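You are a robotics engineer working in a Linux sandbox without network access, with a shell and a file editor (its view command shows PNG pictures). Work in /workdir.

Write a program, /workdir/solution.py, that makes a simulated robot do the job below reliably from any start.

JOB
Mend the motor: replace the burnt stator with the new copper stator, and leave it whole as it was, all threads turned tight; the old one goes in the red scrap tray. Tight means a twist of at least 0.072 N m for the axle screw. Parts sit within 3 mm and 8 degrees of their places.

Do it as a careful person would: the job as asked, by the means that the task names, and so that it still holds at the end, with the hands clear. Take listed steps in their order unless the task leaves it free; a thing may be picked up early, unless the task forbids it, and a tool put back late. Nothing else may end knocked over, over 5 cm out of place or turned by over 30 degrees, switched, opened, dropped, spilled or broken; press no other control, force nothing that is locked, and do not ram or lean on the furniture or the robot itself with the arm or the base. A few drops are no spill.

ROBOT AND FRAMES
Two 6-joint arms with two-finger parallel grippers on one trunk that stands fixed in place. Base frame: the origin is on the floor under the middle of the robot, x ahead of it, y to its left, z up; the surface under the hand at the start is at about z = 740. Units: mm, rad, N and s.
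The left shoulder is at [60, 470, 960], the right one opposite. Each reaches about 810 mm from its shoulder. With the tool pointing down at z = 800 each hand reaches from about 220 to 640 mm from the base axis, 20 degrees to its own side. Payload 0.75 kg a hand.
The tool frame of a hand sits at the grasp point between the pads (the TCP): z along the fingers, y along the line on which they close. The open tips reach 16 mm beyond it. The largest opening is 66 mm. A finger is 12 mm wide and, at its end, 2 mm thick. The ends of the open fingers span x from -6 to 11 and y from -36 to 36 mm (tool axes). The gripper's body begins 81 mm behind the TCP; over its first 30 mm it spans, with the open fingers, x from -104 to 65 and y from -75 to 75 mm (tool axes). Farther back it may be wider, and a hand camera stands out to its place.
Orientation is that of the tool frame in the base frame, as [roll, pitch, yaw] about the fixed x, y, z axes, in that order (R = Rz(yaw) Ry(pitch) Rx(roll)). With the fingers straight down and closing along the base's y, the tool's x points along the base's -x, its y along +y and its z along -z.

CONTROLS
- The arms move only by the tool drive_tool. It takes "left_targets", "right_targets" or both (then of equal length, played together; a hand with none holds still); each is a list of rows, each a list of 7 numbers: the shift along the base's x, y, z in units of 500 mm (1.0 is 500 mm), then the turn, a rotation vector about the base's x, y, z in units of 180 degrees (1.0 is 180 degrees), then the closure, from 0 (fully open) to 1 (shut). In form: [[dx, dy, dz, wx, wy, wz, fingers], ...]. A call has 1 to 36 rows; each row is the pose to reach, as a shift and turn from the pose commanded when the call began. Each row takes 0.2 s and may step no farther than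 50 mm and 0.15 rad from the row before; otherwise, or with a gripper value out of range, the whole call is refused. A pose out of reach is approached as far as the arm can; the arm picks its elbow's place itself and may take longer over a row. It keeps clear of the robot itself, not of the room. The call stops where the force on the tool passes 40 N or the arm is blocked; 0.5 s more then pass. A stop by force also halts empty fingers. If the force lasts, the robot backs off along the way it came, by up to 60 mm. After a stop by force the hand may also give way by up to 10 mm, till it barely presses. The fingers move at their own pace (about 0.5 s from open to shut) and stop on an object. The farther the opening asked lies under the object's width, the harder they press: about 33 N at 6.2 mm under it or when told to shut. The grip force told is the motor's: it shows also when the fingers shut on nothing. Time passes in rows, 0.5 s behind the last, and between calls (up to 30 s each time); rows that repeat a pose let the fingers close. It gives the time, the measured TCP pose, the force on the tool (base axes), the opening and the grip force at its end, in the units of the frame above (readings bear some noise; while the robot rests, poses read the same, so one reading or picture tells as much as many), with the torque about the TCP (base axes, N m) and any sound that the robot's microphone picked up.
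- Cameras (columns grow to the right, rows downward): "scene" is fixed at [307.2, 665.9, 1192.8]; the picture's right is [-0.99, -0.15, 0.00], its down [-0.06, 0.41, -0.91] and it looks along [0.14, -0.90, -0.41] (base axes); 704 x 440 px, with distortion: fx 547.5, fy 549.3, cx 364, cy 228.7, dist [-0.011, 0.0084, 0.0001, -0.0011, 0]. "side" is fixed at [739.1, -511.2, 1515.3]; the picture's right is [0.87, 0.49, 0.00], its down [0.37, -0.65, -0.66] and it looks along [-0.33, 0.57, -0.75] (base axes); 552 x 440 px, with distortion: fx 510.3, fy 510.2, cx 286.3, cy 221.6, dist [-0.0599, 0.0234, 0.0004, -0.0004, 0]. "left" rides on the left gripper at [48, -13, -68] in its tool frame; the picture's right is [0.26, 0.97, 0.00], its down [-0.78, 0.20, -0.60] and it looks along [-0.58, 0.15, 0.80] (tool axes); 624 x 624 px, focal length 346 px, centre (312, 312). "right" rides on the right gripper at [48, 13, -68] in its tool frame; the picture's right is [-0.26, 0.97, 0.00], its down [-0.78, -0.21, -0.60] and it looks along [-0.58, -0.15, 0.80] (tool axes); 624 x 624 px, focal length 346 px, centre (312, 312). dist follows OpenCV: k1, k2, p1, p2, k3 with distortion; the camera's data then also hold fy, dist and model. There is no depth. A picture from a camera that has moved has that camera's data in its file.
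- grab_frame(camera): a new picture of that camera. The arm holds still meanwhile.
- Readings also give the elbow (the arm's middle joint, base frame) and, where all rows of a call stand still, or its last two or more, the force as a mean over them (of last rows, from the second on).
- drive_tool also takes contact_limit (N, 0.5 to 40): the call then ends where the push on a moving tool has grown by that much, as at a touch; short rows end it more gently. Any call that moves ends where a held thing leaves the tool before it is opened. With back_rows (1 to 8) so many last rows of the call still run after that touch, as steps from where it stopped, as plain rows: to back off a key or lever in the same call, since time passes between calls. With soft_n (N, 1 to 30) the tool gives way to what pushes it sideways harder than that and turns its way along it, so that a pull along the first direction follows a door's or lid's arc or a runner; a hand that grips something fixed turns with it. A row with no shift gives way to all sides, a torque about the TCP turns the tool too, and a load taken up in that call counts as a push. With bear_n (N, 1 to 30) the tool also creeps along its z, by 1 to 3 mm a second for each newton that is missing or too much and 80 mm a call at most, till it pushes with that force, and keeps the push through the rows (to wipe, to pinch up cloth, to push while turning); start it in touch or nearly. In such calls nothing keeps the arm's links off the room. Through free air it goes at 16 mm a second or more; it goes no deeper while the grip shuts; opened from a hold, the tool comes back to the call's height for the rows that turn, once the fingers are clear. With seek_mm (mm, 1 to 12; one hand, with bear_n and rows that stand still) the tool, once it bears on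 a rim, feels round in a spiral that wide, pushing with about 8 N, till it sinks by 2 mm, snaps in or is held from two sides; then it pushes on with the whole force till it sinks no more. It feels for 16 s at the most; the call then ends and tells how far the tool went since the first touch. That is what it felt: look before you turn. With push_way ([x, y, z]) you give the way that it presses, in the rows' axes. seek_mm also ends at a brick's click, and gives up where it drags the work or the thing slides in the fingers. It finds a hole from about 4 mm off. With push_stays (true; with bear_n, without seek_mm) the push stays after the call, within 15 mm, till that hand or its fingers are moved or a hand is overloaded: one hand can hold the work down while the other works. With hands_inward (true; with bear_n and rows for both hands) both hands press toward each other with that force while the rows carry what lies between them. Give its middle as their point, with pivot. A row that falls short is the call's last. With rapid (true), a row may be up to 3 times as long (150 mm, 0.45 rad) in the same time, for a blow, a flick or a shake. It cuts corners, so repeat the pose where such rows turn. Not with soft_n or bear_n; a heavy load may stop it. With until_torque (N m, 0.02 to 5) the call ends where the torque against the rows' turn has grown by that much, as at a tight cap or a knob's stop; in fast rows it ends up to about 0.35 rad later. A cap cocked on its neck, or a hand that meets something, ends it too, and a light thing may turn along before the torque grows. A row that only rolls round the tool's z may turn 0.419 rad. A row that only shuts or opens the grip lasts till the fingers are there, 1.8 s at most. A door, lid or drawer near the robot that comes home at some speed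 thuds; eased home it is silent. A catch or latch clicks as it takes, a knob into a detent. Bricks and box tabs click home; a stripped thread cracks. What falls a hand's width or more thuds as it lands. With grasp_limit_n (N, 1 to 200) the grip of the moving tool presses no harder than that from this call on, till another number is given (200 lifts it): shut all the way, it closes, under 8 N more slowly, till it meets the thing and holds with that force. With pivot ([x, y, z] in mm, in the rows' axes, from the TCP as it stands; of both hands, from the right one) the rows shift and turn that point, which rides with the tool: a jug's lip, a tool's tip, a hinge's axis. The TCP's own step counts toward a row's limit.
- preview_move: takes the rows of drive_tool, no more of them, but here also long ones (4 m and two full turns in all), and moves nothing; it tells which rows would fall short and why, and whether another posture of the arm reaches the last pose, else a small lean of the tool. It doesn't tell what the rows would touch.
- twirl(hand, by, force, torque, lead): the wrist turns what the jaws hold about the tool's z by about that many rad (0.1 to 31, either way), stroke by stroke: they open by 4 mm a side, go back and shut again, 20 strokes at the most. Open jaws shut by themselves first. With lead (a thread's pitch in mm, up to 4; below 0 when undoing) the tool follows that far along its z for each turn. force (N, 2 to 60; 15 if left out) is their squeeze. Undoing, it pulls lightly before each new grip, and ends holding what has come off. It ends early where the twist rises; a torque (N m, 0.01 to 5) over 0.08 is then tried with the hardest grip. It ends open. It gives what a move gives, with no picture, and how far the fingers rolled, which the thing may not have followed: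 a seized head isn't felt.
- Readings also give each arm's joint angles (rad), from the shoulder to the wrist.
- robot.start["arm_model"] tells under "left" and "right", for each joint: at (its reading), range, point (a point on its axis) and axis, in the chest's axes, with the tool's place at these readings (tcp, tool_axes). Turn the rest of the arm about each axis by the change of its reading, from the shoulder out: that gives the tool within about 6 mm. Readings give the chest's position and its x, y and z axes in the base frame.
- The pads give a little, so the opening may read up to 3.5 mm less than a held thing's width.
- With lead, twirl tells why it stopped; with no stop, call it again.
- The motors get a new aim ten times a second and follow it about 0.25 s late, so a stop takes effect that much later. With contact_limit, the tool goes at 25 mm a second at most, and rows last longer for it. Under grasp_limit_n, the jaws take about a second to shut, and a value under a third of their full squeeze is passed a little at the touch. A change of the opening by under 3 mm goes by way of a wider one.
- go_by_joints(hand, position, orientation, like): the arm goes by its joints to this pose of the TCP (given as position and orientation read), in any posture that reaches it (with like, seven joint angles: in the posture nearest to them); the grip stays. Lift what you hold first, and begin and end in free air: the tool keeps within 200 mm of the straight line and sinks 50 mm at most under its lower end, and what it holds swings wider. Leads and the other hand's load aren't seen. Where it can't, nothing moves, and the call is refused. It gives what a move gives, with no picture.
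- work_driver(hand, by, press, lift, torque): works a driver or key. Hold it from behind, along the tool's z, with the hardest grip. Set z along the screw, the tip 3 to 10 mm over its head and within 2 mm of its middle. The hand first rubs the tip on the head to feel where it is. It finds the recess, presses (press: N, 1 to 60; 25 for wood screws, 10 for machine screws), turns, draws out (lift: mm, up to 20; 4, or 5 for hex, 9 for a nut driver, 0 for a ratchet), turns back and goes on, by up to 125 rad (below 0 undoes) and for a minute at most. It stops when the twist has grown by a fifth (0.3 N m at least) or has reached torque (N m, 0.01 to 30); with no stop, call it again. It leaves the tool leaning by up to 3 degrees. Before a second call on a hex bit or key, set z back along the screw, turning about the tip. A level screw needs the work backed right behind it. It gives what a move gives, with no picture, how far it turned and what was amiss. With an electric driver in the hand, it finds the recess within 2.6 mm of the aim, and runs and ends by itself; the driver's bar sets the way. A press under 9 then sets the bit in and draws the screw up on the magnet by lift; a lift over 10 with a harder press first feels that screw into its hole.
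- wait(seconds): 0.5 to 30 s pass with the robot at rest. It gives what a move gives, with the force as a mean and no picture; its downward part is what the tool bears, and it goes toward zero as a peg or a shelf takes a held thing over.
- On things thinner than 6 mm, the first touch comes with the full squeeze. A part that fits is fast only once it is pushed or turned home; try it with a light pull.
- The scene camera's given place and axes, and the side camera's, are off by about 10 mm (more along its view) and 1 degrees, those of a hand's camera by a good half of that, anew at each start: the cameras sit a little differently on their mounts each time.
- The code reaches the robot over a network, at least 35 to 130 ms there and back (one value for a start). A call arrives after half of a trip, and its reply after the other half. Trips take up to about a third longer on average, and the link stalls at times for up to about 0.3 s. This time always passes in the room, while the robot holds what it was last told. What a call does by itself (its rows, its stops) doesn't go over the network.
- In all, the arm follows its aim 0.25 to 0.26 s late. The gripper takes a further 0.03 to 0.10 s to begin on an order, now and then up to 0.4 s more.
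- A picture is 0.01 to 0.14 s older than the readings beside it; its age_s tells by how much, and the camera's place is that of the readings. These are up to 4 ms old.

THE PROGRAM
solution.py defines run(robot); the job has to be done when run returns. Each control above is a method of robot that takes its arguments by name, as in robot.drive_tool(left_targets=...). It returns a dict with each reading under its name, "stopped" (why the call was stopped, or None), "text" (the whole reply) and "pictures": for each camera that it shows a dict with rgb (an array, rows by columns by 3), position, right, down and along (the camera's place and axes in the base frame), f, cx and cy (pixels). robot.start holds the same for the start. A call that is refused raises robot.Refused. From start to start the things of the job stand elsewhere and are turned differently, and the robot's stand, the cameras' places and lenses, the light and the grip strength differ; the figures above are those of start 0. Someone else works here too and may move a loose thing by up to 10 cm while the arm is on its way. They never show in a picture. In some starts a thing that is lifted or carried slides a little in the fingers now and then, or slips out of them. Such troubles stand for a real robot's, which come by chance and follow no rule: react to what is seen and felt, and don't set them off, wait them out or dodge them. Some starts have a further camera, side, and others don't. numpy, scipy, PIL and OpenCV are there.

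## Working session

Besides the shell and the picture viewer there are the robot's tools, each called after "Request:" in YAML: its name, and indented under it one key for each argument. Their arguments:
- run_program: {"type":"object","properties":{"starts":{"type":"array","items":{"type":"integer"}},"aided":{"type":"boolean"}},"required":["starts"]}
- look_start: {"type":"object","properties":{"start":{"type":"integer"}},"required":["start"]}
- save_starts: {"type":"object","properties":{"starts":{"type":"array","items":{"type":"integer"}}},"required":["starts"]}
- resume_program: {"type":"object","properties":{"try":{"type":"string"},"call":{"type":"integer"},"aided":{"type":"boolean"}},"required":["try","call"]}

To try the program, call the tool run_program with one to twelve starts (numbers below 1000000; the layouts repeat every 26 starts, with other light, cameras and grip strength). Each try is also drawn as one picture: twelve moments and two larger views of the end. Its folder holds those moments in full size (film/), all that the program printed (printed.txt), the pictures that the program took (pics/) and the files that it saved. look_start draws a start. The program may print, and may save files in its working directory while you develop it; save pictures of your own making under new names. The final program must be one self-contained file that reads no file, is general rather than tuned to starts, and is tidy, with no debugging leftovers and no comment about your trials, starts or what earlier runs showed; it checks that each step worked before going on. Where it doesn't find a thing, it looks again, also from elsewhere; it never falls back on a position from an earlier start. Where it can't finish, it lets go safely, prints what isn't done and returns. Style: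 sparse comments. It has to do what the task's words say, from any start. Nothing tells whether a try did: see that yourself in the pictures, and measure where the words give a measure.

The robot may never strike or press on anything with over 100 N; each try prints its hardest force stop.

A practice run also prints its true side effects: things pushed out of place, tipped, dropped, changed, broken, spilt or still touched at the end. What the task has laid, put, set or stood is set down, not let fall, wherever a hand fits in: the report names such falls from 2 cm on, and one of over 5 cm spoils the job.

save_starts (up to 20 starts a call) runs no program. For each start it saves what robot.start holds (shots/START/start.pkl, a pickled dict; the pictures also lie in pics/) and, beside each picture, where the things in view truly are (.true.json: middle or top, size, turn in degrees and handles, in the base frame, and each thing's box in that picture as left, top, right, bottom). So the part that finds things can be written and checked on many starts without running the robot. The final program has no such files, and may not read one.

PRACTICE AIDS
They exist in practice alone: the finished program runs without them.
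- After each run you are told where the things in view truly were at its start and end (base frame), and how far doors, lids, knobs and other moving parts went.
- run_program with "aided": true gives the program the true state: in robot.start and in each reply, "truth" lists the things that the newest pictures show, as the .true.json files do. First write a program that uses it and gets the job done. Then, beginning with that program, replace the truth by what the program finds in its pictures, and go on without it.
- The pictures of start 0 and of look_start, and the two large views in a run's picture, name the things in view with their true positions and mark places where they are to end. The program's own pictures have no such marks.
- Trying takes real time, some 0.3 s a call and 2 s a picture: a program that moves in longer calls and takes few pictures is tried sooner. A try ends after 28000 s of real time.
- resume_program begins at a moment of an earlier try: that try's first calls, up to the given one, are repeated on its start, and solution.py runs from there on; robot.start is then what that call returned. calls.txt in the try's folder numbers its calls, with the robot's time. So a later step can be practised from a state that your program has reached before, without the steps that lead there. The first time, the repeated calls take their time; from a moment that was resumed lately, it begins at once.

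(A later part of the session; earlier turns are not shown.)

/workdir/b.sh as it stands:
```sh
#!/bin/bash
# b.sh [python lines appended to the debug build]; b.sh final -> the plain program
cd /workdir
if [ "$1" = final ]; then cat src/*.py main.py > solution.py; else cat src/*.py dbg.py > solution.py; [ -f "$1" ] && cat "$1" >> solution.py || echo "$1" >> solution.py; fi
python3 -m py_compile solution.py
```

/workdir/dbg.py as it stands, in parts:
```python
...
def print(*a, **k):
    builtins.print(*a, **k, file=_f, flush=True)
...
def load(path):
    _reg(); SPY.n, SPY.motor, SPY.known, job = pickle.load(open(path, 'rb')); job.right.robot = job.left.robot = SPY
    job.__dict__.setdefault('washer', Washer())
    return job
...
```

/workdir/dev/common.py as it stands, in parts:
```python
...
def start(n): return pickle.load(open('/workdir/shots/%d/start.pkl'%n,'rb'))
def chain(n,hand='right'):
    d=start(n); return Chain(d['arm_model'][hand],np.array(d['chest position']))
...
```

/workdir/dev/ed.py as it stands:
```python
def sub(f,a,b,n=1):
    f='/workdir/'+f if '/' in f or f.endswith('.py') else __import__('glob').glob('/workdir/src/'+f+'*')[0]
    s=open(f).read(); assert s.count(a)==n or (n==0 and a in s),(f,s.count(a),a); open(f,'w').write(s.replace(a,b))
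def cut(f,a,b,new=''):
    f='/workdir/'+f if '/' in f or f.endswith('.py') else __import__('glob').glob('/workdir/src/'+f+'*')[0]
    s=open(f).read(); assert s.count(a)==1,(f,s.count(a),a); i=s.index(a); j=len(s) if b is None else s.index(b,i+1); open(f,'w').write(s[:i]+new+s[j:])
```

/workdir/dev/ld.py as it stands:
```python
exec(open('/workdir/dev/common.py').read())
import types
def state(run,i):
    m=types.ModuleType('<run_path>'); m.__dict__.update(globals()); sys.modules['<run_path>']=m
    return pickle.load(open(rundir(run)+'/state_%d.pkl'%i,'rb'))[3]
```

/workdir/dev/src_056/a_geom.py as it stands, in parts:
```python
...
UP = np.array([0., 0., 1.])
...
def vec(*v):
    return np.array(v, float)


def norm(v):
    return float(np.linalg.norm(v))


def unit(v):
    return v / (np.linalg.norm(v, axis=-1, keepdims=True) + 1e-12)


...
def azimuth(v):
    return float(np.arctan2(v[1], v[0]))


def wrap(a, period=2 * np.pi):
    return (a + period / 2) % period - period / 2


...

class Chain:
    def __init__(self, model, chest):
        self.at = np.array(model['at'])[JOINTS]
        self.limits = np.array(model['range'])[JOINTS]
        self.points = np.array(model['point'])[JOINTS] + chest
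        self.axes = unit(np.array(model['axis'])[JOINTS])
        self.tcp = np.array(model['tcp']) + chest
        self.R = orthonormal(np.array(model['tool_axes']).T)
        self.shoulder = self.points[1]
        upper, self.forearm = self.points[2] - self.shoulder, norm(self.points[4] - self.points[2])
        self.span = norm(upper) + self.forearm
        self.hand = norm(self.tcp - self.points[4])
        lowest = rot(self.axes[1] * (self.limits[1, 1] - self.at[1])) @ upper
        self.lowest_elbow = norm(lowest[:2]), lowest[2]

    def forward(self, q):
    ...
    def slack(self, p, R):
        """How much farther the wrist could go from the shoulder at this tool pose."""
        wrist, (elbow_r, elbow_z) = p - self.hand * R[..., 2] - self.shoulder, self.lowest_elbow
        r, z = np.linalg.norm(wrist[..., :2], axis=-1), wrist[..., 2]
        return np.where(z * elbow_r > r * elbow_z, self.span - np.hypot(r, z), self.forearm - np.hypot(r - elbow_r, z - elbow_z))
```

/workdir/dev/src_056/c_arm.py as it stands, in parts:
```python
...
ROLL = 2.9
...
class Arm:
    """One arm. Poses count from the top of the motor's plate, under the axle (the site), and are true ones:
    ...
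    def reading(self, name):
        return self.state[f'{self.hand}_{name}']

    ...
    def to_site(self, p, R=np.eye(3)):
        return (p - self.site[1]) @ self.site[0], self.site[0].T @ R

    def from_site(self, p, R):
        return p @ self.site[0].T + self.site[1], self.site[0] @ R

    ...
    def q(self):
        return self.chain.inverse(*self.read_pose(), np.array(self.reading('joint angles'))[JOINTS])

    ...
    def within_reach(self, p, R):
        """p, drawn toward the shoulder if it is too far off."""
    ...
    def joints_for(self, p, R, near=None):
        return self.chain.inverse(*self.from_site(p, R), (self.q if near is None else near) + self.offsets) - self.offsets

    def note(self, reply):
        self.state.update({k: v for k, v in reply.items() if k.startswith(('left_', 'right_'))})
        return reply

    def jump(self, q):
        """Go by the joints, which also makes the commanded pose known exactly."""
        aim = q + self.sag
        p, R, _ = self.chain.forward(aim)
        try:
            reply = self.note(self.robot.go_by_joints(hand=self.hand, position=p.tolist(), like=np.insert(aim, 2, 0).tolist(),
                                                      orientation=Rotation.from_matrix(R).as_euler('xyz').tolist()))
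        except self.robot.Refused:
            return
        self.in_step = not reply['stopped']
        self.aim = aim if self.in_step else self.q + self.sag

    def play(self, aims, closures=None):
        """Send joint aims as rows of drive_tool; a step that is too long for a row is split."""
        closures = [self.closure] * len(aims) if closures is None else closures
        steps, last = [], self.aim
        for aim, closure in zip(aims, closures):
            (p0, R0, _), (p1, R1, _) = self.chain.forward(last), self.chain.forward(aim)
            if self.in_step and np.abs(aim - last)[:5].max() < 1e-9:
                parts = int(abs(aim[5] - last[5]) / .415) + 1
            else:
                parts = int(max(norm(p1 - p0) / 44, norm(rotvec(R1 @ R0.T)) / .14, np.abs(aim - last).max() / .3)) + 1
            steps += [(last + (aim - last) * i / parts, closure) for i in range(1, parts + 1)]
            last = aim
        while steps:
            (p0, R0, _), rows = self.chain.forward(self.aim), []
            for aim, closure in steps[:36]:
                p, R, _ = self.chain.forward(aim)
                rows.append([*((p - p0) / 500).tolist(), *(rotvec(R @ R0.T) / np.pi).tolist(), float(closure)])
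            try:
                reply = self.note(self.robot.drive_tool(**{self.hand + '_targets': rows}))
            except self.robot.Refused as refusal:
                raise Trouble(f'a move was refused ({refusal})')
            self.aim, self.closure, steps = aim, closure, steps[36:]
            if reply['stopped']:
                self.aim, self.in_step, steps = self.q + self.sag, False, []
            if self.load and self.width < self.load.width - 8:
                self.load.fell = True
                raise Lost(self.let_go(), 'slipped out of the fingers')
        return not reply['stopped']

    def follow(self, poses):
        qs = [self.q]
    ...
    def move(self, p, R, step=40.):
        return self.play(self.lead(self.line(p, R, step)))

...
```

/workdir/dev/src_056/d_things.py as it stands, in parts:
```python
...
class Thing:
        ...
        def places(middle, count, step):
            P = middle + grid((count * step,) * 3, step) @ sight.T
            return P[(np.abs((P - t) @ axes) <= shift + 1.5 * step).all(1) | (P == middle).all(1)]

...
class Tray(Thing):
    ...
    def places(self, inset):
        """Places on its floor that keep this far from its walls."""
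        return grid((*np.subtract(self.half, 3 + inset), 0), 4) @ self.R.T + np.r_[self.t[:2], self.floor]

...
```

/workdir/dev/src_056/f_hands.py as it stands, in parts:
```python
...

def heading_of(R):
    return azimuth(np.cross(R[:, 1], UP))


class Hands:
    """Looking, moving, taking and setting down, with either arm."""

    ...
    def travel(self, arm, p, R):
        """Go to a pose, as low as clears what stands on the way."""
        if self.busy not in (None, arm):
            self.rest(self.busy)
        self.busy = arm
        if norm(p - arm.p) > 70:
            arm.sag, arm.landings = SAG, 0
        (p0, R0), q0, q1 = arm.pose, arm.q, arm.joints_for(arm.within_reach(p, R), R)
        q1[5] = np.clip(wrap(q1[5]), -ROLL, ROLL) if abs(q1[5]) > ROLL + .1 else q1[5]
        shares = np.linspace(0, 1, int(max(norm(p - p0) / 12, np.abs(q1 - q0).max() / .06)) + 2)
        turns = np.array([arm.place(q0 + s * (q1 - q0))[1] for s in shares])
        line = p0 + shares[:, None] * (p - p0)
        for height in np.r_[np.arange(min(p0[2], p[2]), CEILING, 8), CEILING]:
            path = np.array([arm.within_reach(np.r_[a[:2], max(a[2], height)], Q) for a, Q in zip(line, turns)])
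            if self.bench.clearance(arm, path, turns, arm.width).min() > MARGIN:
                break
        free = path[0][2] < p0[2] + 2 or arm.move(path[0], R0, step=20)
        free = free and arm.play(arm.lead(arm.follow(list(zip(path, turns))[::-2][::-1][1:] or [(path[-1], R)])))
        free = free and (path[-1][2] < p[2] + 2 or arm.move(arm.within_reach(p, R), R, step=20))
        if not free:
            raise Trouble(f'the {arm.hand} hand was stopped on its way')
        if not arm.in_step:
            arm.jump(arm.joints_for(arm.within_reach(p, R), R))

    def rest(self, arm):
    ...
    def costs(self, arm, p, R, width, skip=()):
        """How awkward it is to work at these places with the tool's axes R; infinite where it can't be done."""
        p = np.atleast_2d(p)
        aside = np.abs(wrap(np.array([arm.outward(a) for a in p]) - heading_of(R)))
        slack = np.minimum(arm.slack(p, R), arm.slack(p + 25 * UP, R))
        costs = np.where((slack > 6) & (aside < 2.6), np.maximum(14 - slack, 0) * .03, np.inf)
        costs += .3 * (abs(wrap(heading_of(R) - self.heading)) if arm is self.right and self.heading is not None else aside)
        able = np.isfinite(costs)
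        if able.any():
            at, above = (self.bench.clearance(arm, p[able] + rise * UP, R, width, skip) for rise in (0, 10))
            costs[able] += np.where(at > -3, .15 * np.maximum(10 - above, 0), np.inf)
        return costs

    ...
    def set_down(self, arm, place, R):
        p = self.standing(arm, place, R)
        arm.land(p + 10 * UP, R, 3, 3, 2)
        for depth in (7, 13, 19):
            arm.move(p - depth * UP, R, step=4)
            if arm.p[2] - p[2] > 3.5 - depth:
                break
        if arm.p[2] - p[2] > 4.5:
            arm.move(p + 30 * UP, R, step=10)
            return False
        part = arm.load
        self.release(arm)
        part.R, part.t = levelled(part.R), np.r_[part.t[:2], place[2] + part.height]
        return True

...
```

```bash
cd /workdir && tail -32 runs/059_start157/out.txt | grep -v "^  *File\|^    [a-z~^].*[~^)]$\|~~" | cut -c1-250; python3 - <<'E'
exec(open('/workdir/dev/common.py').read())
c=chain(1); print(c.limits)
for r in ('059_start157','059_start165'):
    T=pickle.load(open('runs/'+r+'/trace.pkl','rb'))
    print(r)
    for t in T[-14:]:
        print(t['n'],t['by'],len(t['aims']),'aim',t['a1'],'raw',t['raw'],'q',t['q'],t['step'])
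    for t in T:
        if t['by']=='move' and t['load'] and t['p'][2]<20: print('  ',t['n'],t['p'],t['F'])
E
```

```text
Refused: row 1 steps farther than a row can; nothing moved

During handling of the above exception, another exception occurred:

Traceback (most recent call last):
<run_path>.Trouble: a move was refused (row 1 steps farther than a row can; nothing moved)

[[-3.05  3.05]
 [-1.82  1.22]
 [ 0.03  3.11]
 [-3.05  3.05]
 [-1.83  2.2 ]
 [-3.05  3.05]]
059_start157
99 land 5 aim [-0.27  0.38  2.27  0.6   0.98 -2.66] raw [-0.27  0.39  2.27  0.59  0.99 -2.65] q [-0.27  0.39  2.27  0.59  0.99 -2.65] True
101 land 5 aim [-0.27  0.46  2.27  0.64  0.91 -2.71] raw [-0.27  0.46  2.28  0.63  0.92 -2.71] q [-0.27  0.47  2.28  0.63  0.92 -2.71] True
102 land 5 aim [-0.27  0.46  2.27  0.64  0.91 -2.72] raw [-0.27  0.46  2.28  0.63  0.92 -2.71] q [-0.27  0.46  2.28  0.63  0.92 -2.71] True
103 land 5 aim [-0.27  0.46  2.27  0.64  0.91 -2.72] raw [-0.27  0.47  2.28  0.63  0.92 -2.71] q [-0.27  0.47  2.28  0.63  0.92 -2.71] True
105 grip 1 aim [-0.27  0.46  2.27  0.64  0.91 -2.72] raw [-0.27  0.47  2.28  0.63  0.92 -2.71] q [-0.27  0.47  2.28  0.64  0.92 -2.71] True
106 move 4 aim [-0.27  0.37  2.29  0.61  0.97 -2.67] raw [-0.27  0.39  2.29  0.61  0.96 -2.67] q [-0.27  0.39  2.29  0.61  0.96 -2.67] True
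108 move 12 aim [-0.27 -0.17  2.02  0.5   1.66 -2.27] raw [-0.27 -0.16  2.04  0.49  1.65 -2.28] q [-0.27 -0.16  2.04  0.49  1.65 -2.28] True
111 travel 43 aim [0.91 0.07 1.77 5.78 1.58 2.1 ] raw [ 0.3  -0.52  3.01  3.05  0.91 -0.16] q [ 0.3  -0.52  3.01  3.05  0.91 -0.16] True
112 move 18 aim [0.91 0.07 1.77 5.78 1.58 2.1 ] raw [ 0.3  -0.52  3.01  3.05  0.91 -0.16] q [ 0.3  -0.52  3.01  3.05  0.91 -0.16] True
113 travel 25 aim [0.91 0.07 1.77 5.78 1.58 2.1 ] raw [ 0.3  -0.52  3.01  3.05  0.91 -0.16] q [ 0.3  -0.52  3.01  3.05  0.91 -0.16] True
114 travel 25 aim [0.91 0.07 1.77 5.78 1.58 2.1 ] raw [ 0.3  -0.52  3.01  3.05  0.91 -0.16] q [ 0.3  -0.52  3.01  3.05  0.91 -0.16] True
115 travel 25 aim [0.91 0.07 1.77 5.78 1.58 2.1 ] raw [ 0.3  -0.52  3.01  3.05  0.91 -0.16] q [ 0.3  -0.52  3.01  3.05  0.91 -0.16] True
116 travel 25 aim [0.91 0.07 1.77 5.78 1.58 2.1 ] raw [ 0.3  -0.52  3.01  3.05  0.91 -0.16] q [ 0.3  -0.52  3.01  3.05  0.91 -0.16] True
117 travel 25 aim [0.91 0.07 1.77 5.78 1.58 2.1 ] raw [ 0.3  -0.52  3.01  3.05  0.91 -0.16] q [ 0.3  -0.52  3.01  3.05  0.91 -0.16] True
   55 [-177.51 -220.31    7.11] [-2.3, -3.1, 22.7]
   56 [-177.73 -220.25    7.21] [-2.9, 0.2, 5.4]
   86 [-159.51 -291.94    8.37] [-8.6, -2.0, 17.6]
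   87 [-158.71 -292.27    6.89] [-1.7, 0.1, 6.3]
059_start165
112 grip 1 aim [ 0.12 -0.04  2.53 -0.    0.67  0.06] raw [ 0.12 -0.04  2.53  0.    0.67  0.06] q [ 0.11 -0.03  2.53  0.    0.67  0.06] True
113 travel 21 aim [-0.31  0.27  2.37  0.79  0.91 -2.45] raw [-0.31  0.27  2.37  0.78  0.91 -2.44] q [-0.31  0.27  2.37  0.78  0.9  -2.44] True
115 land 5 aim [-0.31  0.35  2.36  0.84  0.84 -2.52] raw [-0.31  0.35  2.37  0.84  0.85 -2.52] q [-0.31  0.35  2.37  0.84  0.85 -2.52] True
117 land 5 aim [-0.31  0.44  2.36  0.9   0.79 -2.61] raw [-0.3   0.44  2.36  0.89  0.79 -2.6 ] q [-0.31  0.44  2.36  0.89  0.79 -2.6 ] True
119 grip 1 aim [-0.31  0.44  2.36  0.9   0.79 -2.61] raw [-0.31  0.44  2.36  0.9   0.79 -2.61] q [-0.31  0.44  2.36  0.9   0.79 -2.61] True
120 move 4 aim [-0.31  0.34  2.37  0.85  0.84 -2.53] raw [-0.31  0.36  2.37  0.85  0.84 -2.54] q [-0.31  0.37  2.37  0.85  0.84 -2.54] True
122 move 8 aim [-0.31 -0.12  2.24  0.61  1.27 -2.09] raw [-0.32 -0.11  2.26  0.61  1.26 -2.1 ] q [-0.31 -0.11  2.26  0.61  1.26 -2.1 ] True
125 travel 39 aim [0.82 0.16 1.91 5.58 1.06 1.79] raw [ 0.31 -0.12  2.88  3.06  0.95 -0.43] q [ 0.31 -0.12  2.87  3.07  0.95 -0.43] True
126 move 17 aim [0.82 0.16 1.91 5.58 1.06 1.79] raw [ 0.31 -0.12  2.88  3.06  0.95 -0.43] q [ 0.31 -0.12  2.87  3.07  0.95 -0.43] True
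127 travel 26 aim [0.82 0.16 1.91 5.58 1.06 1.79] raw [ 0.31 -0.12  2.88  3.06  0.95 -0.43] q [ 0.31 -0.12  2.87  3.07  0.95 -0.43] True
128 travel 26 aim [0.82 0.16 1.91 5.58 1.06 1.79] raw [ 0.31 -0.12  2.88  3.06  0.95 -0.43] q [ 0.31 -0.12  2.87  3.07  0.95 -0.43] True
129 travel 26 aim [0.82 0.16 1.91 5.58 1.06 1.79] raw [ 0.31 -0.12  2.88  3.06  0.95 -0.43] q [ 0.31 -0.12  2.87  3.07  0.95 -0.43] True
130 travel 26 aim [0.82 0.16 1.91 5.58 1.06 1.79] raw [ 0.31 -0.12  2.88  3.06  0.95 -0.43] q [ 0.31 -0.12  2.87  3.07  0.95 -0.43] True
131 travel 26 aim [0.82 0.16 1.91 5.58 1.06 1.79] raw [ 0.31 -0.12  2.88  3.06  0.95 -0.43] q [ 0.31 -0.12  2.87  3.07  0.95 -0.43] True
   54 [ -61.01 -244.87    8.4 ] [-12.6, -4.1, 19.5]
   81 [-114.3  -316.8     8.31] [-10.5, -0.8, 20.8]
   102 [-138.83 -338.42    6.34] [-11.3, -1.3, 24.6]
   103 [-138.93 -338.31    6.43] [-0.2, -0.5, 1.9]
```

```bash
cd /workdir && grep -l "out of reach" runs/0[45]*/out.txt | head; grep -h "passed its limit" runs/05[0-8]*/out.txt | cut -c1-120 | wc -l; python3 - <<'E'
exec(open('/workdir/dev/common.py').read())
Q=[];S=[]
for r in sorted(glob.glob('runs/05[0-8]*/trace.pkl')):
    if '057' in r: continue
    T=pickle.load(open(r,'rb'))
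    Q+=[t['q'] for t in T]
    for i,t in enumerate(T):
        if t['by']=='land' and t['load'] and norm(t['p'][:2])>40:
            j=i+1; seq=[]
            while j<len(T) and T[j]['by']=='move' and T[j]['load']:
                seq.append((T[j]['p'][2]-t['p'][2]+10, T[j]['F'][2]-t['F'][2])); j+=1
            if seq: S.append((len(seq),t['F'][2],seq,t['load'],t['q'][2]))
Q=np.array(Q); print(np.percentile(Q,[0,.1,1,99,99.9,100],axis=0))
print(len(S),np.bincount([s[0] for s in S]))
one=np.array([s[2][0] for s in S if s[0]==1]); print('one',np.percentile(one,[0,5,50,95,100],axis=0)); print('free F',np.percentile([s[1] for s in S],[0,5,50,95,100]))
for s in S:
    if s[0]>1: print(s[3],'%.2f'%s[4],s[1],np.array(s[2]).ravel())
E
```

```text
runs/057_start145/out.txt
runs/059_start157/out.txt
runs/059_start165/out.txt
0
[[ 0.2  -0.39  0.42 -1.67  0.09 -3.  ]
 [ 0.25 -0.38  0.47 -0.49  0.14 -2.95]
 [ 0.28 -0.37  0.55 -0.2   0.68 -2.91]
 [ 1.14  1.12  2.07  0.09  1.61  2.9 ]
 [ 1.17  1.17  2.24  0.9   1.72  2.91]
 [ 1.2   1.18  2.25  2.38  1.76  2.95]]
156 [  0 153   3]
one [[-4.56  2.  ]
 [-3.55  3.9 ]
 [-0.93 10.6 ]
 [ 2.06 16.52]
 [ 5.01 20.1 ]]
free F [0.   1.18 2.3  3.5  7.1 ]
burnt stator 0.74 1.8 [-1.69  6.4  -2.1   8.4 ]
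burnt stator 0.71 2.1 [-3.4   2.7  -5.94  4.1 ]
burnt stator 0.64 2.4 [-2.41  4.   -5.44  5.7 ]
```

```bash
cd /workdir && python3 - <<'E'
exec(open('/workdir/dev/common.py').read())
for r in sorted(glob.glob('runs/05[0-8]*/trace.pkl')):
    if '057' in r: continue
    T=pickle.load(open(r,'rb'))
    for t in T:
        A=t['aims']
        if len(A) and (A[:,4].min()<.35 or np.abs(A[:,3]).max()>.8): print(r[5:17],t['n'],t['hand'],t['by'],t['load'],'q',t['q'],'minq4 %.2f maxq3 %.2f'%(A[:,4].min(),np.abs(A[:,3]).max()),t['p'].round())
E
```

```text
051_start121 212 right travel copper stator q [ 0.38  0.24  2.23  0.41  0.2  -0.53] minq4 0.20 maxq3 0.51 [ -32. -206.   80.]
051_start121 213 right move copper stator q [ 0.38  0.32  2.25  0.72  0.12 -0.85] minq4 0.12 maxq3 0.72 [ -33. -208.   50.]
051_start121 215 right land copper stator q [ 0.38  0.41  2.24  1.61  0.09 -1.75] minq4 0.09 maxq3 1.74 [ -31. -209.   22.]
051_start121 216 right move copper stator q [ 0.38  0.45  2.24  2.21  0.1  -2.35] minq4 0.10 maxq3 2.30 [ -31. -208.    9.]
051_start121 217 right relax copper stator q [ 0.38  0.46  2.24  2.23  0.1  -2.36] minq4 0.11 maxq3 2.23 [ -31. -208.    9.]
051_start121 218 right grip None q [ 0.38  0.45  2.24  2.21  0.1  -2.35] minq4 0.11 maxq3 2.23 [ -31. -208.   10.]
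051_start121 219 right move None q [ 0.38  0.3   2.24  0.63  0.14 -0.76] minq4 0.08 maxq3 1.84 [ -30. -206.   58.]
051_start121 221 right grip None q [ 0.38  0.3   2.23  0.61  0.14 -0.74] minq4 0.13 maxq3 0.67 [ -30. -206.   59.]
051_start121 222 right travel None q [ 0.42  0.46  1.83 -0.    0.87 -1.23] minq4 0.33 maxq3 0.52 [ -32. -203.   56.]
051_start121 410 right move washer q [0.47 0.44 2.03 0.89 0.63 1.29] minq4 0.62 maxq3 0.89 [ -80. -107.   47.]
051_start121 412 right land washer q [0.47 0.52 2.03 0.98 0.58 1.19] minq4 0.57 maxq3 0.98 [ -78. -107.   21.]
051_start121 413 right move washer q [0.47 0.56 2.03 1.04 0.56 1.12] minq4 0.55 maxq3 1.05 [ -77. -107.    7.]
051_start121 414 right relax washer q [0.47 0.56 2.03 1.05 0.56 1.11] minq4 0.56 maxq3 1.05 [ -77. -106.    7.]
051_start121 415 right grip None q [0.47 0.56 2.03 1.04 0.56 1.12] minq4 0.56 maxq3 1.05 [ -77. -107.    7.]
051_start121 416 right move None q [0.47 0.43 2.03 0.89 0.62 1.3 ] minq4 0.58 maxq3 1.00 [ -76. -105.   54.]
051_start121 418 right relax None q [0.47 0.43 2.03 0.9  0.62 1.29] minq4 0.62 maxq3 0.90 [ -75. -105.   54.]
051_start121 419 right grip None q [0.47 0.43 2.03 0.9  0.62 1.3 ] minq4 0.62 maxq3 0.90 [ -75. -105.   54.]
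051_start121 420 right move None q [0.47 0.32 2.01 0.77 0.71 1.46] minq4 0.64 maxq3 0.87 [ -74. -105.  100.]
051_start123 298 right travel None q [ 0.93  0.39  2.   -1.67  0.4   1.29] minq4 0.40 maxq3 1.69 [-46. -10. 117.]
051_start123 300 right relax None q [ 0.93  0.39  2.   -1.66  0.4   1.28] minq4 0.40 maxq3 1.67 [-46.  -7. 117.]
051_start123 301 right grip None q [ 0.94  0.39  2.   -1.65  0.4   1.27] minq4 0.40 maxq3 1.67 [-46.  -8. 117.]
051_start123 302 right move None q [ 0.94  0.28  1.97 -1.34  0.41  0.93] minq4 0.40 maxq3 1.58 [-46.  -7. 165.]
051_start123 303 right travel None q [ 0.75  0.64  1.25 -0.02  1.26 -0.09] minq4 0.52 maxq3 1.24 [-32. -20. 121.]
056_start147 173 right travel copper stator q [ 0.38  0.23  2.24  0.45  0.19 -0.58] minq4 0.19 maxq3 0.60 [ -32. -208.   81.]
056_start147 174 right move copper stator q [ 0.38  0.32  2.25  0.89  0.11 -1.03] minq4 0.11 maxq3 0.85 [ -34. -209.   51.]
056_start147 176 right land copper stator q [ 0.37  0.41  2.24  1.84  0.1  -1.98] minq4 0.08 maxq3 1.94 [ -31. -208.   23.]
056_start147 177 right move copper stator q [ 0.38  0.46  2.25  2.33  0.12 -2.48] minq4 0.11 maxq3 2.40 [ -32. -208.   10.]
056_start147 178 right relax copper stator q [ 0.38  0.46  2.25  2.32  0.12 -2.47] minq4 0.12 maxq3 2.35 [ -32. -208.   10.]
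056_start147 179 right grip None q [ 0.38  0.45  2.25  2.38  0.12 -2.53] minq4 0.12 maxq3 2.35 [ -31. -209.   10.]
056_start147 180 right move None q [ 0.38  0.3   2.25  0.85  0.12 -0.99] minq4 0.08 maxq3 2.12 [ -31. -207.   59.]
056_start147 182 right grip None q [ 0.38  0.3   2.25  0.86  0.12 -1.  ] minq4 0.12 maxq3 0.85 [ -30. -206.   60.]
056_start147 183 right travel None q [ 0.42  0.46  1.84 -0.    0.85 -1.18] minq4 0.29 maxq3 0.77 [ -32. -203.   55.]
```

```bash
cd /workdir && python3 - <<'E'
exec(open('/workdir/dev/ed.py').read())
sub('f','''def heading_of(R):
    return azimuth(np.cross(R[:, 1], UP))


''','')
sub('a','''class Chain:
''','''def heading_of(R):
    return azimuth(np.cross(R[:, 1], UP))


class Chain:
''')
sub('a','''        self.span = norm(upper) + self.forearm
''','''        self.upper = norm(upper)
''')
sub('a','''self.span - np.hypot(r, z), self.forearm - np.hypot(r - elbow_r, z - elbow_z))
''','''self.upper - np.hypot(r, z), -np.hypot(r - elbow_r, z - elbow_z)) + self.forearm

    def wrist(self, p, R):
        """The sine of the wrist's downward bend, and how far it is rolled, at these tool places."""
        reach = p - self.hand * R[:, 2] - self.shoulder
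        far, across = np.linalg.norm(reach, axis=-1, keepdims=True), unit(np.cross(UP, reach))
        cos = np.clip((self.forearm ** 2 + far ** 2 - self.upper ** 2) / (2 * self.forearm * far), -1, 1)
        axis = np.cross(cos * reach + np.sqrt(1 - cos ** 2) * np.cross(across, reach), R[:, 2]) / far
        return (axis * across).sum(-1), np.arccos(np.clip(unit(axis) @ R[:, 1], -1, 1))
''')
sub('c','''    def note(self, reply):
''','''    def posture(self, p, R):
        """Joint angles for a pose, with the wrist unwound."""
        outward = self.outward(p)
        return self.joints_for(p, R, vec(-self.side * outward, .3, 1.6, 0, 1.25, -self.side * wrap(outward - heading_of(R))))

    def lose_step(self):
        self.aim, self.in_step = self.q + self.sag, False

    def note(self, reply):
''')
sub('c','''        self.in_step = not reply['stopped']
        self.aim = aim if self.in_step else self.q + self.sag
''','''        self.aim, self.in_step = aim, True
        if reply['stopped']:
            self.lose_step()
''')
sub('c','''            except self.robot.Refused as refusal:
                raise Trouble''','''            except self.robot.Refused as refusal:
                self.lose_step()
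                raise Trouble''')
sub('c','''            if reply['stopped']:
                self.aim, self.in_step, steps = self.q + self.sag, False, []
''','''            made = not reply['stopped'] and np.abs(self.q - aim).max() < .3
            if not made:
                self.lose_step()
                steps = []
''')
sub('c',"        return not reply['stopped']\n\n    def follow","        return made\n\n    def follow")
sub('f','''arm.joints_for(arm.within_reach(p, R), R)
        q1[5] = np.clip(wrap(q1[5]), -ROLL, ROLL) if abs(q1[5]) > ROLL + .1 else q1[5]
''','''arm.posture(arm.within_reach(p, R), R)
''')
sub('f','''            arm.jump(arm.joints_for(arm.within_reach(p, R), R))
''','''            arm.jump(q1)
''')
sub('f','''        aside = np.abs(wrap(np.array([arm.outward(a) for a in p]) - heading_of(R)))
''','''        bend, roll = arm.chain.wrist(*arm.from_site(p, R))
''')
sub('f','(slack > 6) & (aside < 2.6)','(slack > 6) & (bend > .3) & (roll < 2.65)')
sub('f','is not None else aside)','is not None else roll)')
sub('f','''        for depth in (7, 13, 19):
            arm.move(p - depth * UP, R, step=4)
            if arm.p[2] - p[2] > 3.5 - depth:
''','''        free = arm.reading('contact_force')[2]
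        for depth in (7, 13, 19):
            arm.move(p - depth * UP, R, step=4)
            if arm.p[2] - p[2] > 3.5 - depth or arm.reading('contact_force')[2] > free + 10:
''')
E
grep -n "span" src/*.py dev/ld.py; python3 - <<'E'
exec(open('/workdir/dev/common.py').read())
import time
for r in ('056_start147','059_start145','059_start157','051_start123','058_start171'):
    T=pickle.load(open('runs/'+r+'/trace.pkl','rb')); n=int(r[9:])%26
    class Rb: start=start(n)
    arms={h:Arm(Rb,h,dict(Rb.start)) for h in ('left','right')}
    E=[];bad=0
    for t in T:
        a=arms[t['hand']];q=t['q']
        p,R,_=a.chain.forward(q)
        b,ro=a.chain.wrist(p[None],R)
        E.append((b[0]-np.sin(q[4])*np.cos(q[3]),ro[0]-abs(q[5])))
        q1=a.posture(*a.to_site(p,R))
        if np.abs(q1-q).max()>.01: print('  ',t['n'],t['hand'],q,q1,b,ro)
    print(r,np.percentile(np.abs(E),[50,99,100],axis=0).T.ravel())
E
```

```text
056_start147 [0.   0.   0.   0.   0.01 0.01]
059_start145 [0.   0.   0.   0.   0.01 0.01]
   111 right [ 0.3  -0.52  3.01  3.05  0.91 -0.16] [ 0.3  -0.52  3.01 -0.09 -0.91  2.98] [-0.79] [0.16]
   112 right [ 0.3  -0.52  3.01  3.05  0.91 -0.16] [ 0.3  -0.52  3.01 -0.09 -0.91  2.98] [-0.79] [0.16]
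   113 right [ 0.3  -0.52  3.01  3.05  0.91 -0.16] [ 0.3  -0.52  3.01 -0.09 -0.91  2.98] [-0.79] [0.16]
   114 right [ 0.3  -0.52  3.01  3.05  0.91 -0.16] [ 0.3  -0.52  3.01 -0.09 -0.91  2.98] [-0.79] [0.16]
   115 right [ 0.3  -0.52  3.01  3.05  0.91 -0.16] [ 0.3  -0.52  3.01 -0.09 -0.91  2.98] [-0.79] [0.16]
   116 right [ 0.3  -0.52  3.01  3.05  0.91 -0.16] [ 0.3  -0.52  3.01 -0.09 -0.91  2.98] [-0.79] [0.16]
   117 right [ 0.3  -0.52  3.01  3.05  0.91 -0.16] [ 0.3  -0.52  3.01 -0.09 -0.91  2.98] [-0.79] [0.16]
059_start157 [0. 0. 0. 0. 0. 0.]
051_start123 [0. 0. 0. 0. 0. 0.]
058_start171 [0. 0. 0. 0. 0. 0.]
```

```bash
cd /workdir && python3 - <<'E'
exec(open('/workdir/dev/common.py').read())
E=[]
for r in sorted(glob.glob('runs/05[0-8]*/trace.pkl')):
    if '057' in r: continue
    for t in pickle.load(open(r,'rb')):
        e=np.abs(t['q']-t['a1']); E.append(e)
        if e.max()>.1: print(r[5:17],t['n'],t['by'],e)
print(np.max(E,0))
E
python3 dev/lint.py; ./b.sh dev/x_near.py
```

```text
051_start121 215 land [0.   0.01 0.01 0.13 0.   0.12]
056_start147 176 land [0.   0.   0.01 0.1  0.   0.1 ]
[0.02 0.07 0.07 0.13 0.04 0.12]
unused arg prepare t 737
unused arg outline eye 857
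unused arg areas eye 860
unused arg areas eye 897
unused arg prepare t 929
unused arg outline eye 933
unused arg areas eye 936
unused arg prepare t 944
1657 lines; longest 146 ; over 130: 5 ; over 120: 27
```

Request:
run_program:
  starts: [157,165,160,159]
  aided: true

```text
start 157: the program ran to its end; ended at 471 s after 339 calls; force stops 0; side effects: none; picture: runs/060_start157/film.png
truly, at the start (base frame, mm): copper stator middle [356.0, -189.0, 749.0], turned 160.0 degrees; ball bearing middle [465.0, -150.0, 798.0], turned -90.0 degrees; rotor bell middle [465.0, -150.0, 792.0], turned -90.0 degrees; brass cup washer middle [465.0, -150.0, 812.0], turned -90.0 degrees; axle screw middle [465.0, -150.0, 811.0], turned -90.0 degrees; burnt stator middle [465.0, -150.0, 784.0], turned -90.0 degrees; scrap top [340.0, 75.0, 744.0], turned -105.0 degrees; red scrap tray middle [340.0, 75.0, 756.0], turned -105.0 degrees; yellow screwdriver middle [381.0, -322.0, 824.0], turned -113.0 degrees; stator holder middle [480.0, 65.0, 749.0], turned -90.0 degrees; screwdriver holder middle [389.0, -303.0, 768.0], turned -113.0 degrees
truly, at the end (base frame, mm): copper stator middle [302.0, -442.0, 749.0], turned 60.0 degrees; ball bearing middle [465.0, -150.0, 798.0], turned -90.0 degrees; rotor bell middle [465.0, -150.0, 792.0], turned -90.0 degrees; brass cup washer middle [465.0, -150.0, 812.0], turned -90.0 degrees; axle screw middle [465.0, -150.0, 811.0], turned -90.0 degrees; scrap top [340.0, 75.0, 744.0], turned -105.0 degrees; yellow screwdriver middle [381.0, -322.0, 824.0], turned -113.0 degrees; screwdriver holder middle [389.0, -303.0, 768.0], turned -113.0 degrees; red scrap tray middle [340.0, 75.0, 756.0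], turned -105.0 degrees

start 165: the program ran to its end; ended at 524 s after 371 calls; force stops 0; side effects: none; picture: runs/060_start165/film.png
truly, at the start (base frame, mm): copper stator middle [328.0, -88.0, 749.0], turned -114.0 degrees; ball bearing middle [465.0, -100.0, 798.0], turned -90.0 degrees; rotor bell middle [465.0, -100.0, 792.0], turned -90.0 degrees; brass cup washer middle [465.0, -100.0, 812.0], turned -90.0 degrees; axle screw middle [465.0, -100.0, 811.0], turned -90.0 degrees; burnt stator middle [465.0, -100.0, 784.0], turned -90.0 degrees; scrap top [318.0, 120.0, 744.0], turned -87.0 degrees; yellow screwdriver middle [461.0, -319.0, 824.0], turned -90.0 degrees; screwdriver holder middle [461.0, -299.0, 768.0], turned -90.0 degrees; red scrap tray middle [318.0, 120.0, 756.0], turned -87.0 degrees; stator holder middle [480.0, 115.0, 749.0], turned -90.0 degrees; motor leaflet middle [759.0, -191.0, 873.0], turned -98.0 degrees
truly, at the end (base frame, mm): copper stator middle [314.0, -415.0, 749.0], turned -120.0 degrees; ball bearing middle [465.0, -100.0, 798.0], turned -90.0 degrees; rotor bell middle [465.0, -100.0, 792.0], turned -90.0 degrees; brass cup washer middle [465.0, -100.0, 812.0], turned -90.0 degrees; axle screw middle [465.0, -100.0, 811.0], turned -90.0 degrees; scrap top [318.0, 120.0, 744.0], turned -87.0 degrees; yellow screwdriver middle [461.0, -319.0, 824.0], turned -90.0 degrees; screwdriver holder middle [461.0, -299.0, 768.0], turned -90.0 degrees; red scrap tray middle [318.0, 120.0, 756.0], turned -87.0 degrees; stator holder middle [480.0, 115.0, 749.0], turned -90.0 degrees

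start 160: the program ran to its end; ended at 583 s after 419 calls; force stops 0; side effects: none; picture: runs/060_start160/film.png
truly, at the start (base frame, mm): copper stator middle [389.0, -235.0, 749.0], turned -105.0 degrees; ball bearing middle [515.0, -200.0, 798.0], turned -90.0 degrees; rotor bell middle [515.0, -200.0, 792.0], turned -90.0 degrees; brass cup washer middle [515.0, -200.0, 812.0], turned -90.0 degrees; axle screw middle [515.0, -200.0, 811.0], turned -90.0 degrees; burnt stator middle [515.0, -200.0, 784.0], turned -90.0 degrees; scrap top [396.0, 90.0, 744.0], turned -111.0 degrees; yellow screwdriver middle [495.0, -416.0, 824.0], turned -123.0 degrees; red scrap tray middle [396.0, 90.0, 756.0], turned -111.0 degrees; screwdriver holder middle [506.0, -399.0, 768.0], turned -123.0 degrees; stator holder middle [530.0, 15.0, 749.0], turned -90.0 degrees
truly, at the end (base frame, mm): copper stator middle [483.0, -564.0, 749.0], turned 120.0 degrees; ball bearing middle [515.0, -200.0, 798.0], turned -90.0 degrees; rotor bell middle [515.0, -200.0, 792.0], turned -90.0 degrees; brass cup washer middle [515.0, -200.0, 812.0], turned -90.0 degrees; axle screw middle [515.0, -200.0, 811.0], turned -90.0 degrees; scrap top [396.0, 90.0, 744.0], turned -111.0 degrees; yellow screwdriver middle [495.0, -416.0, 824.0], turned -123.0 degrees; screwdriver holder middle [506.0, -399.0, 768.0], turned -123.0 degrees; red scrap tray middle [396.0, 90.0, 756.0], turned -111.0 degrees

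start 159: the program ran to its end; ended at 543 s after 373 calls; force stops 5, the hardest at 57 N; side effects: none; picture: runs/060_start159/film.png
truly, at the start (base frame, mm): copper stator middle [378.0, -125.0, 759.0], turned 11.0 degrees; ball bearing middle [415.0, -150.0, 798.0], turned -90.0 degrees; rotor bell middle [415.0, -150.0, 792.0], turned -90.0 degrees; brass cup washer middle [415.0, -150.0, 812.0], turned -90.0 degrees; axle screw middle [415.0, -150.0, 811.0], turned -90.0 degrees; burnt stator middle [415.0, -150.0, 784.0], turned -90.0 degrees; scrap top [321.0, -13.0, 744.0], turned -86.0 degrees; yellow screwdriver middle [366.0, -374.0, 824.0], turned -128.0 degrees; red scrap tray middle [321.0, -13.0, 756.0], turned -86.0 degrees; stator holder middle [430.0, 65.0, 749.0], turned -90.0 degrees; screwdriver holder middle [379.0, -358.0, 768.0], turned -128.0 degrees; motor leaflet middle [674.0, -211.0, 873.0], turned -97.0 degrees
truly, at the end (base frame, mm): copper stator middle [265.0, -490.0, 749.0], turned -150.0 degrees; ball bearing middle [415.0, -150.0, 798.0], turned -90.0 degrees; rotor bell middle [415.0, -150.0, 792.0], turned -90.0 degrees; brass cup washer middle [415.0, -150.0, 812.0], turned -90.0 degrees; axle screw middle [415.0, -150.0, 811.0], turned -90.0 degrees; burnt stator middle [415.0, -150.0, 784.0], turned -90.0 degrees; scrap top [321.0, -13.0, 744.0], turned -86.0 degrees; yellow screwdriver middle [366.0, -374.0, 824.0], turned -128.0 degrees; screwdriver holder middle [379.0, -358.0, 768.0], turned -128.0 degrees
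```

```bash
cd /workdir && for s in 157 165 160 159; do echo "=== $s"; grep -h "NEAR\|FETCHED\|again\|passed\|reach\|REFUS\|DONE\|Error\|Trouble" runs/060_start$s/out.txt | cut -c1-150; done; grep -v "stops so far: ., the hardest at .. N'\]$" runs/060_start159/out.txt | grep -B6 -A1 "passed" | cut -c1-190 | head -60;  python3 - <<'E'
exec(open('/workdir/dev/common.py').read())
T=pickle.load(open('runs/060_start159/trace.pkl','rb'))
for i,t in enumerate(T):
    if t['by'] in('move','land') and t['load'] and t['p'][2]<26: print('  ',t['n'],t['by'],t['p'],t['F'],t['q'][2].round(2))
E
```

```text
=== 157
NEAR 3.141592653589793 102 [-177.25 -213.68  -10.  ] 2.0424426584862374 5.235987755982989 0.0
FETCHED {'name': 'yellow screwdriver', 'centre': [381.0, -322.0, 824.0], 'size': [28.0, 24.0, 156.0], 'yaw': -113.0, 'tilt': 2, 'foot_top_z': [746.0, 
NEAR 1.8849555921538759 66 [-128.52 -123.    -10.  ] 3.661520761679605 5.235987755982989 0.6000000000000001
the right hand can't get at the copper stator; trying again
NEAR 3.141592653589793 102 [-177.25 -213.68  -10.  ] 2.0424426584862374 5.235987755982989 0.0
FETCHED {'name': 'yellow screwdriver', 'centre': [381.0, -322.0, 824.0], 'size': [28.0, 24.0, 156.0], 'yaw': -113.0, 'tilt': 2, 'foot_top_z': [746.0, 
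NEAR 1.8849555921538759 66 [-128.52 -123.    -10.  ] 3.661520761679605 5.235987755982989 0.6000000000000001
the right hand can't get at the copper stator; trying again
NEAR 3.141592653589793 102 [-177.25 -213.68  -10.  ] 2.0424426584862374 5.235987755982989 0.0
FETCHED {'name': 'yellow screwdriver', 'centre': [381.0, -322.0, 824.0], 'size': [28.0, 24.0, 156.0], 'yaw': -113.0, 'tilt': 2, 'foot_top_z': [746.0, 
the copper stator slipped out of the fingers; trying again
NEAR 3.141592653589793 102 [-177.25 -213.68  -10.  ] 2.0424426584862374 5.235987755982989 0.0
the copper stator is not where it was; trying again
NEAR 3.141592653589793 102 [-177.25 -213.68  -10.  ] 2.0424426584862374 5.235987755982989 0.0
FETCHED {'name': 'yellow screwdriver', 'centre': [381.0, -322.0, 824.0], 'size': [28.0, 24.0, 156.0], 'yaw': -113.0, 'tilt': 2, 'foot_top_z': [746.0, 
NEAR 1.8849555921538759 62 [-125.83 -125.96  -10.  ] 4.240817587226486 5.235987755982989 0.6000000000000001
the right hand can't get at the copper stator; trying again
NEAR 3.141592653589793 102 [-177.25 -213.68  -10.  ] 2.0424426584862374 5.235987755982989 0.0
FETCHED {'name': 'yellow screwdriver', 'centre': [381.0, -322.0, 824.0], 'size': [28.0, 24.0, 156.0], 'yaw': -113.0, 'tilt': 2, 'foot_top_z': [746.0, 
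NEAR 1.8849555921538759 62 [-125.83 -125.96  -10.  ] 4.240817587226486 5.235987755982989 0.6000000000000001
    raise Trouble(f"the {arm.hand} hand can't get at the {part.name}")
<run_path>.Trouble: the right hand can't get at the copper stator
=== 165
NEAR 3.141592653589793 102 [ -99.18 -255.38  -10.  ] 2.1133071160435426 5.235987755982989 0.0
FETCHED {'name': 'yellow screwdriver', 'centre': [461.0, -319.0, 824.0], 'size': [28.0, 24.0, 156.0], 'yaw': -90.0, 'tilt': 2, 'foot_top_z': [746.0, 9
NEAR 1.8849555921538759 82 [ -54.73 -155.46  -10.  ] 2.7141592653589797 5.759586531581287 0.6000000000000001
the right hand can't get at the copper stator; trying again
NEAR 3.141592653589793 102 [ -99.18 -255.38  -10.  ] 2.1133071160435426 5.235987755982989 0.0
FETCHED {'name': 'yellow screwdriver', 'centre': [461.0, -319.0, 824.0], 'size': [28.0, 24.0, 156.0], 'yaw': -90.0, 'tilt': 2, 'foot_top_z': [746.0, 9
NEAR 1.8849555921538759 82 [ -54.73 -155.46  -10.  ] 2.7141592653589797 5.759586531581287 0.6000000000000001
the right hand can't get at the copper stator; trying again
NEAR 3.141592653589793 102 [ -99.18 -255.38  -10.  ] 2.1133071160435426 5.235987755982989 0.0
FETCHED {'name': 'yellow screwdriver', 'centre': [461.0, -319.0, 824.0], 'size': [28.0, 24.0, 156.0], 'yaw': -90.0, 'tilt': 2, 'foot_top_z': [746.0, 9
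NEAR 1.8849555921538759 82 [ -54.73 -155.46  -10.  ] 2.7141592653589797 5.759586531581287 0.6000000000000001
the right hand can't get at the copper stator; trying again
NEAR 3.141592653589793 102 [ -99.18 -255.38  -10.  ] 2.1133071160435426 5.235987755982989 0.0
FETCHED {'name': 'yellow screwdriver', 'centre': [461.0, -319.0, 824.0], 'size': [28.0, 24.0, 156.0], 'yaw': -90.0, 'tilt': 2, 'foot_top_z': [746.0, 9
NEAR 1.8849555921538759 82 [ -54.73 -155.46  -10.  ] 2.7141592653589797 5.759586531581287 0.6000000000000001
the right hand can't get at the copper stator; trying again
NEAR 3.141592653589793 102 [ -99.18 -255.38  -10.  ] 2.1133071160435426 5.235987755982989 0.0
FETCHED {'name': 'yellow screwdriver', 'centre': [461.0, -319.0, 824.0], 'size': [28.0, 24.0, 156.0], 'yaw': -90.0, 'tilt': 2, 'foot_top_z': [746.0, 9
NEAR 1.8849555921538759 82 [ -54.73 -155.46  -10.  ] 2.7141592653589797 5.759586531581287 0.6000000000000001
the right hand can't get at the copper stator; trying again
NEAR 3.141592653589793 102 [ -99.18 -255.38  -10.  ] 2.1133071160435426 5.235987755982989 0.0
FETCHED {'name': 'yellow screwdriver', 'centre': [461.0, -319.0, 824.0], 'size': [28.0, 24.0, 156.0], 'yaw': -90.0, 'tilt': 2, 'foot_top_z': [746.0, 9
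NEAR 1.8849555921538759 82 [ -54.73 -155.46  -10.  ] 2.7141592653589797 5.759586531581287 0.6000000000000001
    raise Trouble(f"the {arm.hand} hand can't get at the {part.name}")
<run_path>.Trouble: the right hand can't get at the copper stator
=== 160
NEAR 3.141592653589793 102 [-120.07 -228.59  -10.  ] 1.9204257772671678 1.5707963267948966 0.0
FETCHED {'name': 'yellow screwdriver', 'centre': [495.0, -416.0, 824.0], 'size': [28.0, 24.0, 156.0], 'yaw': -123.0, 'tilt': 2, 'foot_top_z': [746.0, 
NEAR 1.8849555921538759 66 [ -46.42 -156.66  -10.  ] 3.400741979321991 5.235987755982989 0.6000000000000001
the copper stator slipped out of the fingers; trying again
the copper stator is not where it was; trying again
NEAR 3.141592653589793 102 [-120.07 -228.59  -10.  ] 1.9204257772671678 1.5707963267948966 0.0
FETCHED {'name': 'yellow screwdriver', 'centre': [495.0, -416.0, 824.0], 'size': [28.0, 24.0, 156.0], 'yaw': -123.0, 'tilt': 2, 'foot_top_z': [746.0, 
NEAR 1.8849555921538759 66 [ -46.42 -156.66  -10.  ] 3.400741979321991 5.235987755982989 0.6000000000000001
the copper stator slipped out of the fingers; trying again
NEAR 3.141592653589793 102 [-120.07 -228.59  -10.  ] 1.9204257772671678 1.5707963267948966 0.0
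FETCHED {'name': 'yellow screwdriver', 'centre': [495.0, -416.0, 824.0], 'size': [28.0, 24.0, 156.0], 'yaw': -123.0, 'tilt': 2, 'foot_top_z': [746.0, 
NEAR 1.8849555921538759 66 [ -46.42 -156.66  -10.  ] 3.400741979321991 5.235987755982989 0.6000000000000001
FETCHED {'name': 'yellow screwdriver', 'centre': [495.0, -416.0, 824.0], 'size': [28.0, 24.0, 156.0], 'yaw': -123.0, 'tilt': 2, 'foot_top_z': [746.0, 
NEAR -1.8849555921538759 62 [ -30.87 -277.4   -10.  ] 4.040265623144962 1.5707963267948966 0.6000000000000001
FETCHED {'name': 'yellow screwdriver', 'centre': [495.0, -416.0, 824.0], 'size': [28.0, 24.0, 156.0], 'yaw': -123.0, 'tilt': 2, 'foot_top_z': [746.0, 
DONE call 419, 583 s, real 717 s, cpu 96 s, 218 MB
=== 159
NEAR 3.141592653589793 102 [-146.97 -254.83  -10.  ] 2.22440157510894 5.235987755982989 0.0
FETCHED {'name': 'yellow screwdriver', 'centre': [366.0, -374.0, 824.0], 'size': [28.0, 24.0, 156.0], 'yaw': -128.0, 'tilt': 2, 'foot_top_z': [746.0, 
NEAR 1.8849555921538759 58 [ -83.82 -176.57  -10.  ] 4.583361660569244 5.235987755982989 0.6000000000000001
the right hand can't get at the copper stator; trying again
NEAR 3.141592653589793 102 [-146.97 -254.83  -10.  ] 2.22440157510894 5.235987755982989 0.0
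  #120 192s drive_tool {} stopped in row 5 (right hand): the force on the tool passed its limit at 40 N (the readings are from after the stop); the co
  #121 194s drive_tool {} stopped in row 3 (right hand): the force on the tool passed its limit at 57 N (the readings are from after the stop); the co
FETCHED {'name': 'yellow screwdriver', 'centre': [366.0, -374.0, 824.0], 'size': [28.0, 24.0, 156.0], 'yaw': -128.0, 'tilt': 2, 'foot_top_z': [746.0, 
NEAR 1.8849555921538759 58 [ -83.82 -176.57  -10.  ] 4.583361660569244 5.235987755982989 0.6000000000000001
the right hand can't get at the copper stator; trying again
NEAR 3.141592653589793 102 [-146.97 -254.83  -10.  ] 2.22440157510894 5.235987755982989 0.0
the copper stator slipped out of the fingers; trying again
NEAR 3.141592653589793 102 [-146.97 -254.83  -10.  ] 2.22440157510894 5.235987755982989 0.0
  #212 320s drive_tool {} stopped in row 5 (right hand): the force on the tool passed its limit at 41 N (the readings are from after the stop); the co
FETCHED {'name': 'yellow screwdriver', 'centre': [366.0, -374.0, 824.0], 'size': [28.0, 24.0, 156.0], 'yaw': -128.0, 'tilt': 2, 'foot_top_z': [746.0, 
NEAR 1.8849555921538759 58 [ -83.82 -176.57  -10.  ] 4.583361660569244 5.235987755982989 0.6000000000000001
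the right hand can't get at the copper stator; trying again
NEAR 3.141592653589793 102 [-146.97 -254.83  -10.  ] 2.22440157510894 5.235987755982989 0.0
FETCHED {'name': 'yellow screwdriver', 'centre': [366.0, -374.0, 824.0], 'size': [28.0, 24.0, 156.0], 'yaw': -128.0, 'tilt': 2, 'foot_top_z': [746.0, 
  #305 456s drive_tool {} stopped in row 5 (right hand): the force on the tool passed its limit at 41 N (the readings are from after the stop); the co
NEAR 1.8849555921538759 58 [ -83.82 -176.57  -10.  ] 4.583361660569244 5.235987755982989 0.6000000000000001
the right hand can't get at the copper stator; trying again
NEAR 3.141592653589793 102 [-146.97 -254.83  -10.  ] 2.22440157510894 5.235987755982989 0.0
FETCHED {'name': 'yellow screwdriver', 'centre': [366.0, -374.0, 824.0], 'size': [28.0, 24.0, 156.0], 'yaw': -128.0, 'tilt': 2, 'foot_top_z': [746.0, 
  #365 537s drive_tool {} stopped in row 5 (right hand): the force on the tool passed its limit at 40 N (the readings are from after the stop); the co
NEAR 1.8849555921538759 58 [ -83.82 -176.57  -10.  ] 4.583361660569244 5.235987755982989 0.6000000000000001
    raise Trouble(f"the {arm.hand} hand can't get at the {part.name}")
<run_path>.Trouble: the right hand can't get at the copper stator
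   53 move [-40.    25.63  20.77] [6.8, 8.7, -7.2] 1.63
   59 land [-148.32 -256.87   22.28] [2.3, 0.7, 2.8] 2.57
   60 land [-150.13 -257.57   21.48] [1.2, -0.3, 3.1] 2.57
   61 move [-150.05 -258.22    8.64] [-1.6, -4.4, 34.4] 2.58
   88 land [-133.76 -340.38   21.25] [1.7, 0.2, 3.8] 2.59
   89 land [-136.26 -341.05   21.75] [1.0, -0.6, 3.0] 2.59
   90 move [-136.14 -340.05    7.21] [-4.7, -1.3, 29.0] 2.59
   119 land [-148.23 -261.05   22.74] [0.6, 1.6, 2.7] 2.61
   120 move [-146.88 -261.07    7.41] [0.4, 0.4, 6.2] 2.61
   121 move [-146.87 -260.99    7.41] [0.0, 2.5, 4.6] 2.61
   152 land [-146.58 -340.23   21.83] [1.2, 0.7, 4.0] 2.63
   153 move [-146.38 -340.8     6.89] [-3.3, -1.5, 32.7] 2.64
   211 land [-151.9  -256.81   19.64] [1.6, 1.0, 3.4] 2.62
   212 move [-152.82 -257.48    6.99] [0.3, 0.7, 6.5] 2.62
   241 land [-145.59 -339.25   21.62] [1.3, -0.3, 3.3] 2.64
   242 land [-147.39 -340.81   20.04] [2.0, -0.4, 2.5] 2.64
   243 move [-147.09 -339.48    7.07] [-4.0, -0.3, 26.2] 2.64
   272 land [-149.6  -256.06   22.91] [1.4, 1.3, 3.5] 2.62
   273 move [-150.77 -256.61    7.19] [-5.3, -2.7, 27.0] 2.62
   303 land [-145.91 -340.16   20.53] [1.7, 0.8, 3.9] 2.64
   304 land [-147.83 -340.22   20.33] [1.5, 1.3, 2.8] 2.64
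   305 move [-148.28 -340.84    7.55] [-0.3, 1.0, 1.8] 2.64
   333 land [-146.32 -260.21   21.34] [1.5, 1.0, 4.1] 2.61
   334 land [-146.79 -260.99   19.47] [0.7, 0.5, 3.0] 2.61
   335 move [-146.84 -262.58    7.  ] [-9.1, -1.8, 34.1] 2.61
   364 land [-146.94 -339.61   22.1 ] [1.5, 0.5, 3.3] 2.64
   365 move [-148.25 -340.09    7.47] [-1.2, 1.3, 4.1] 2.64
```

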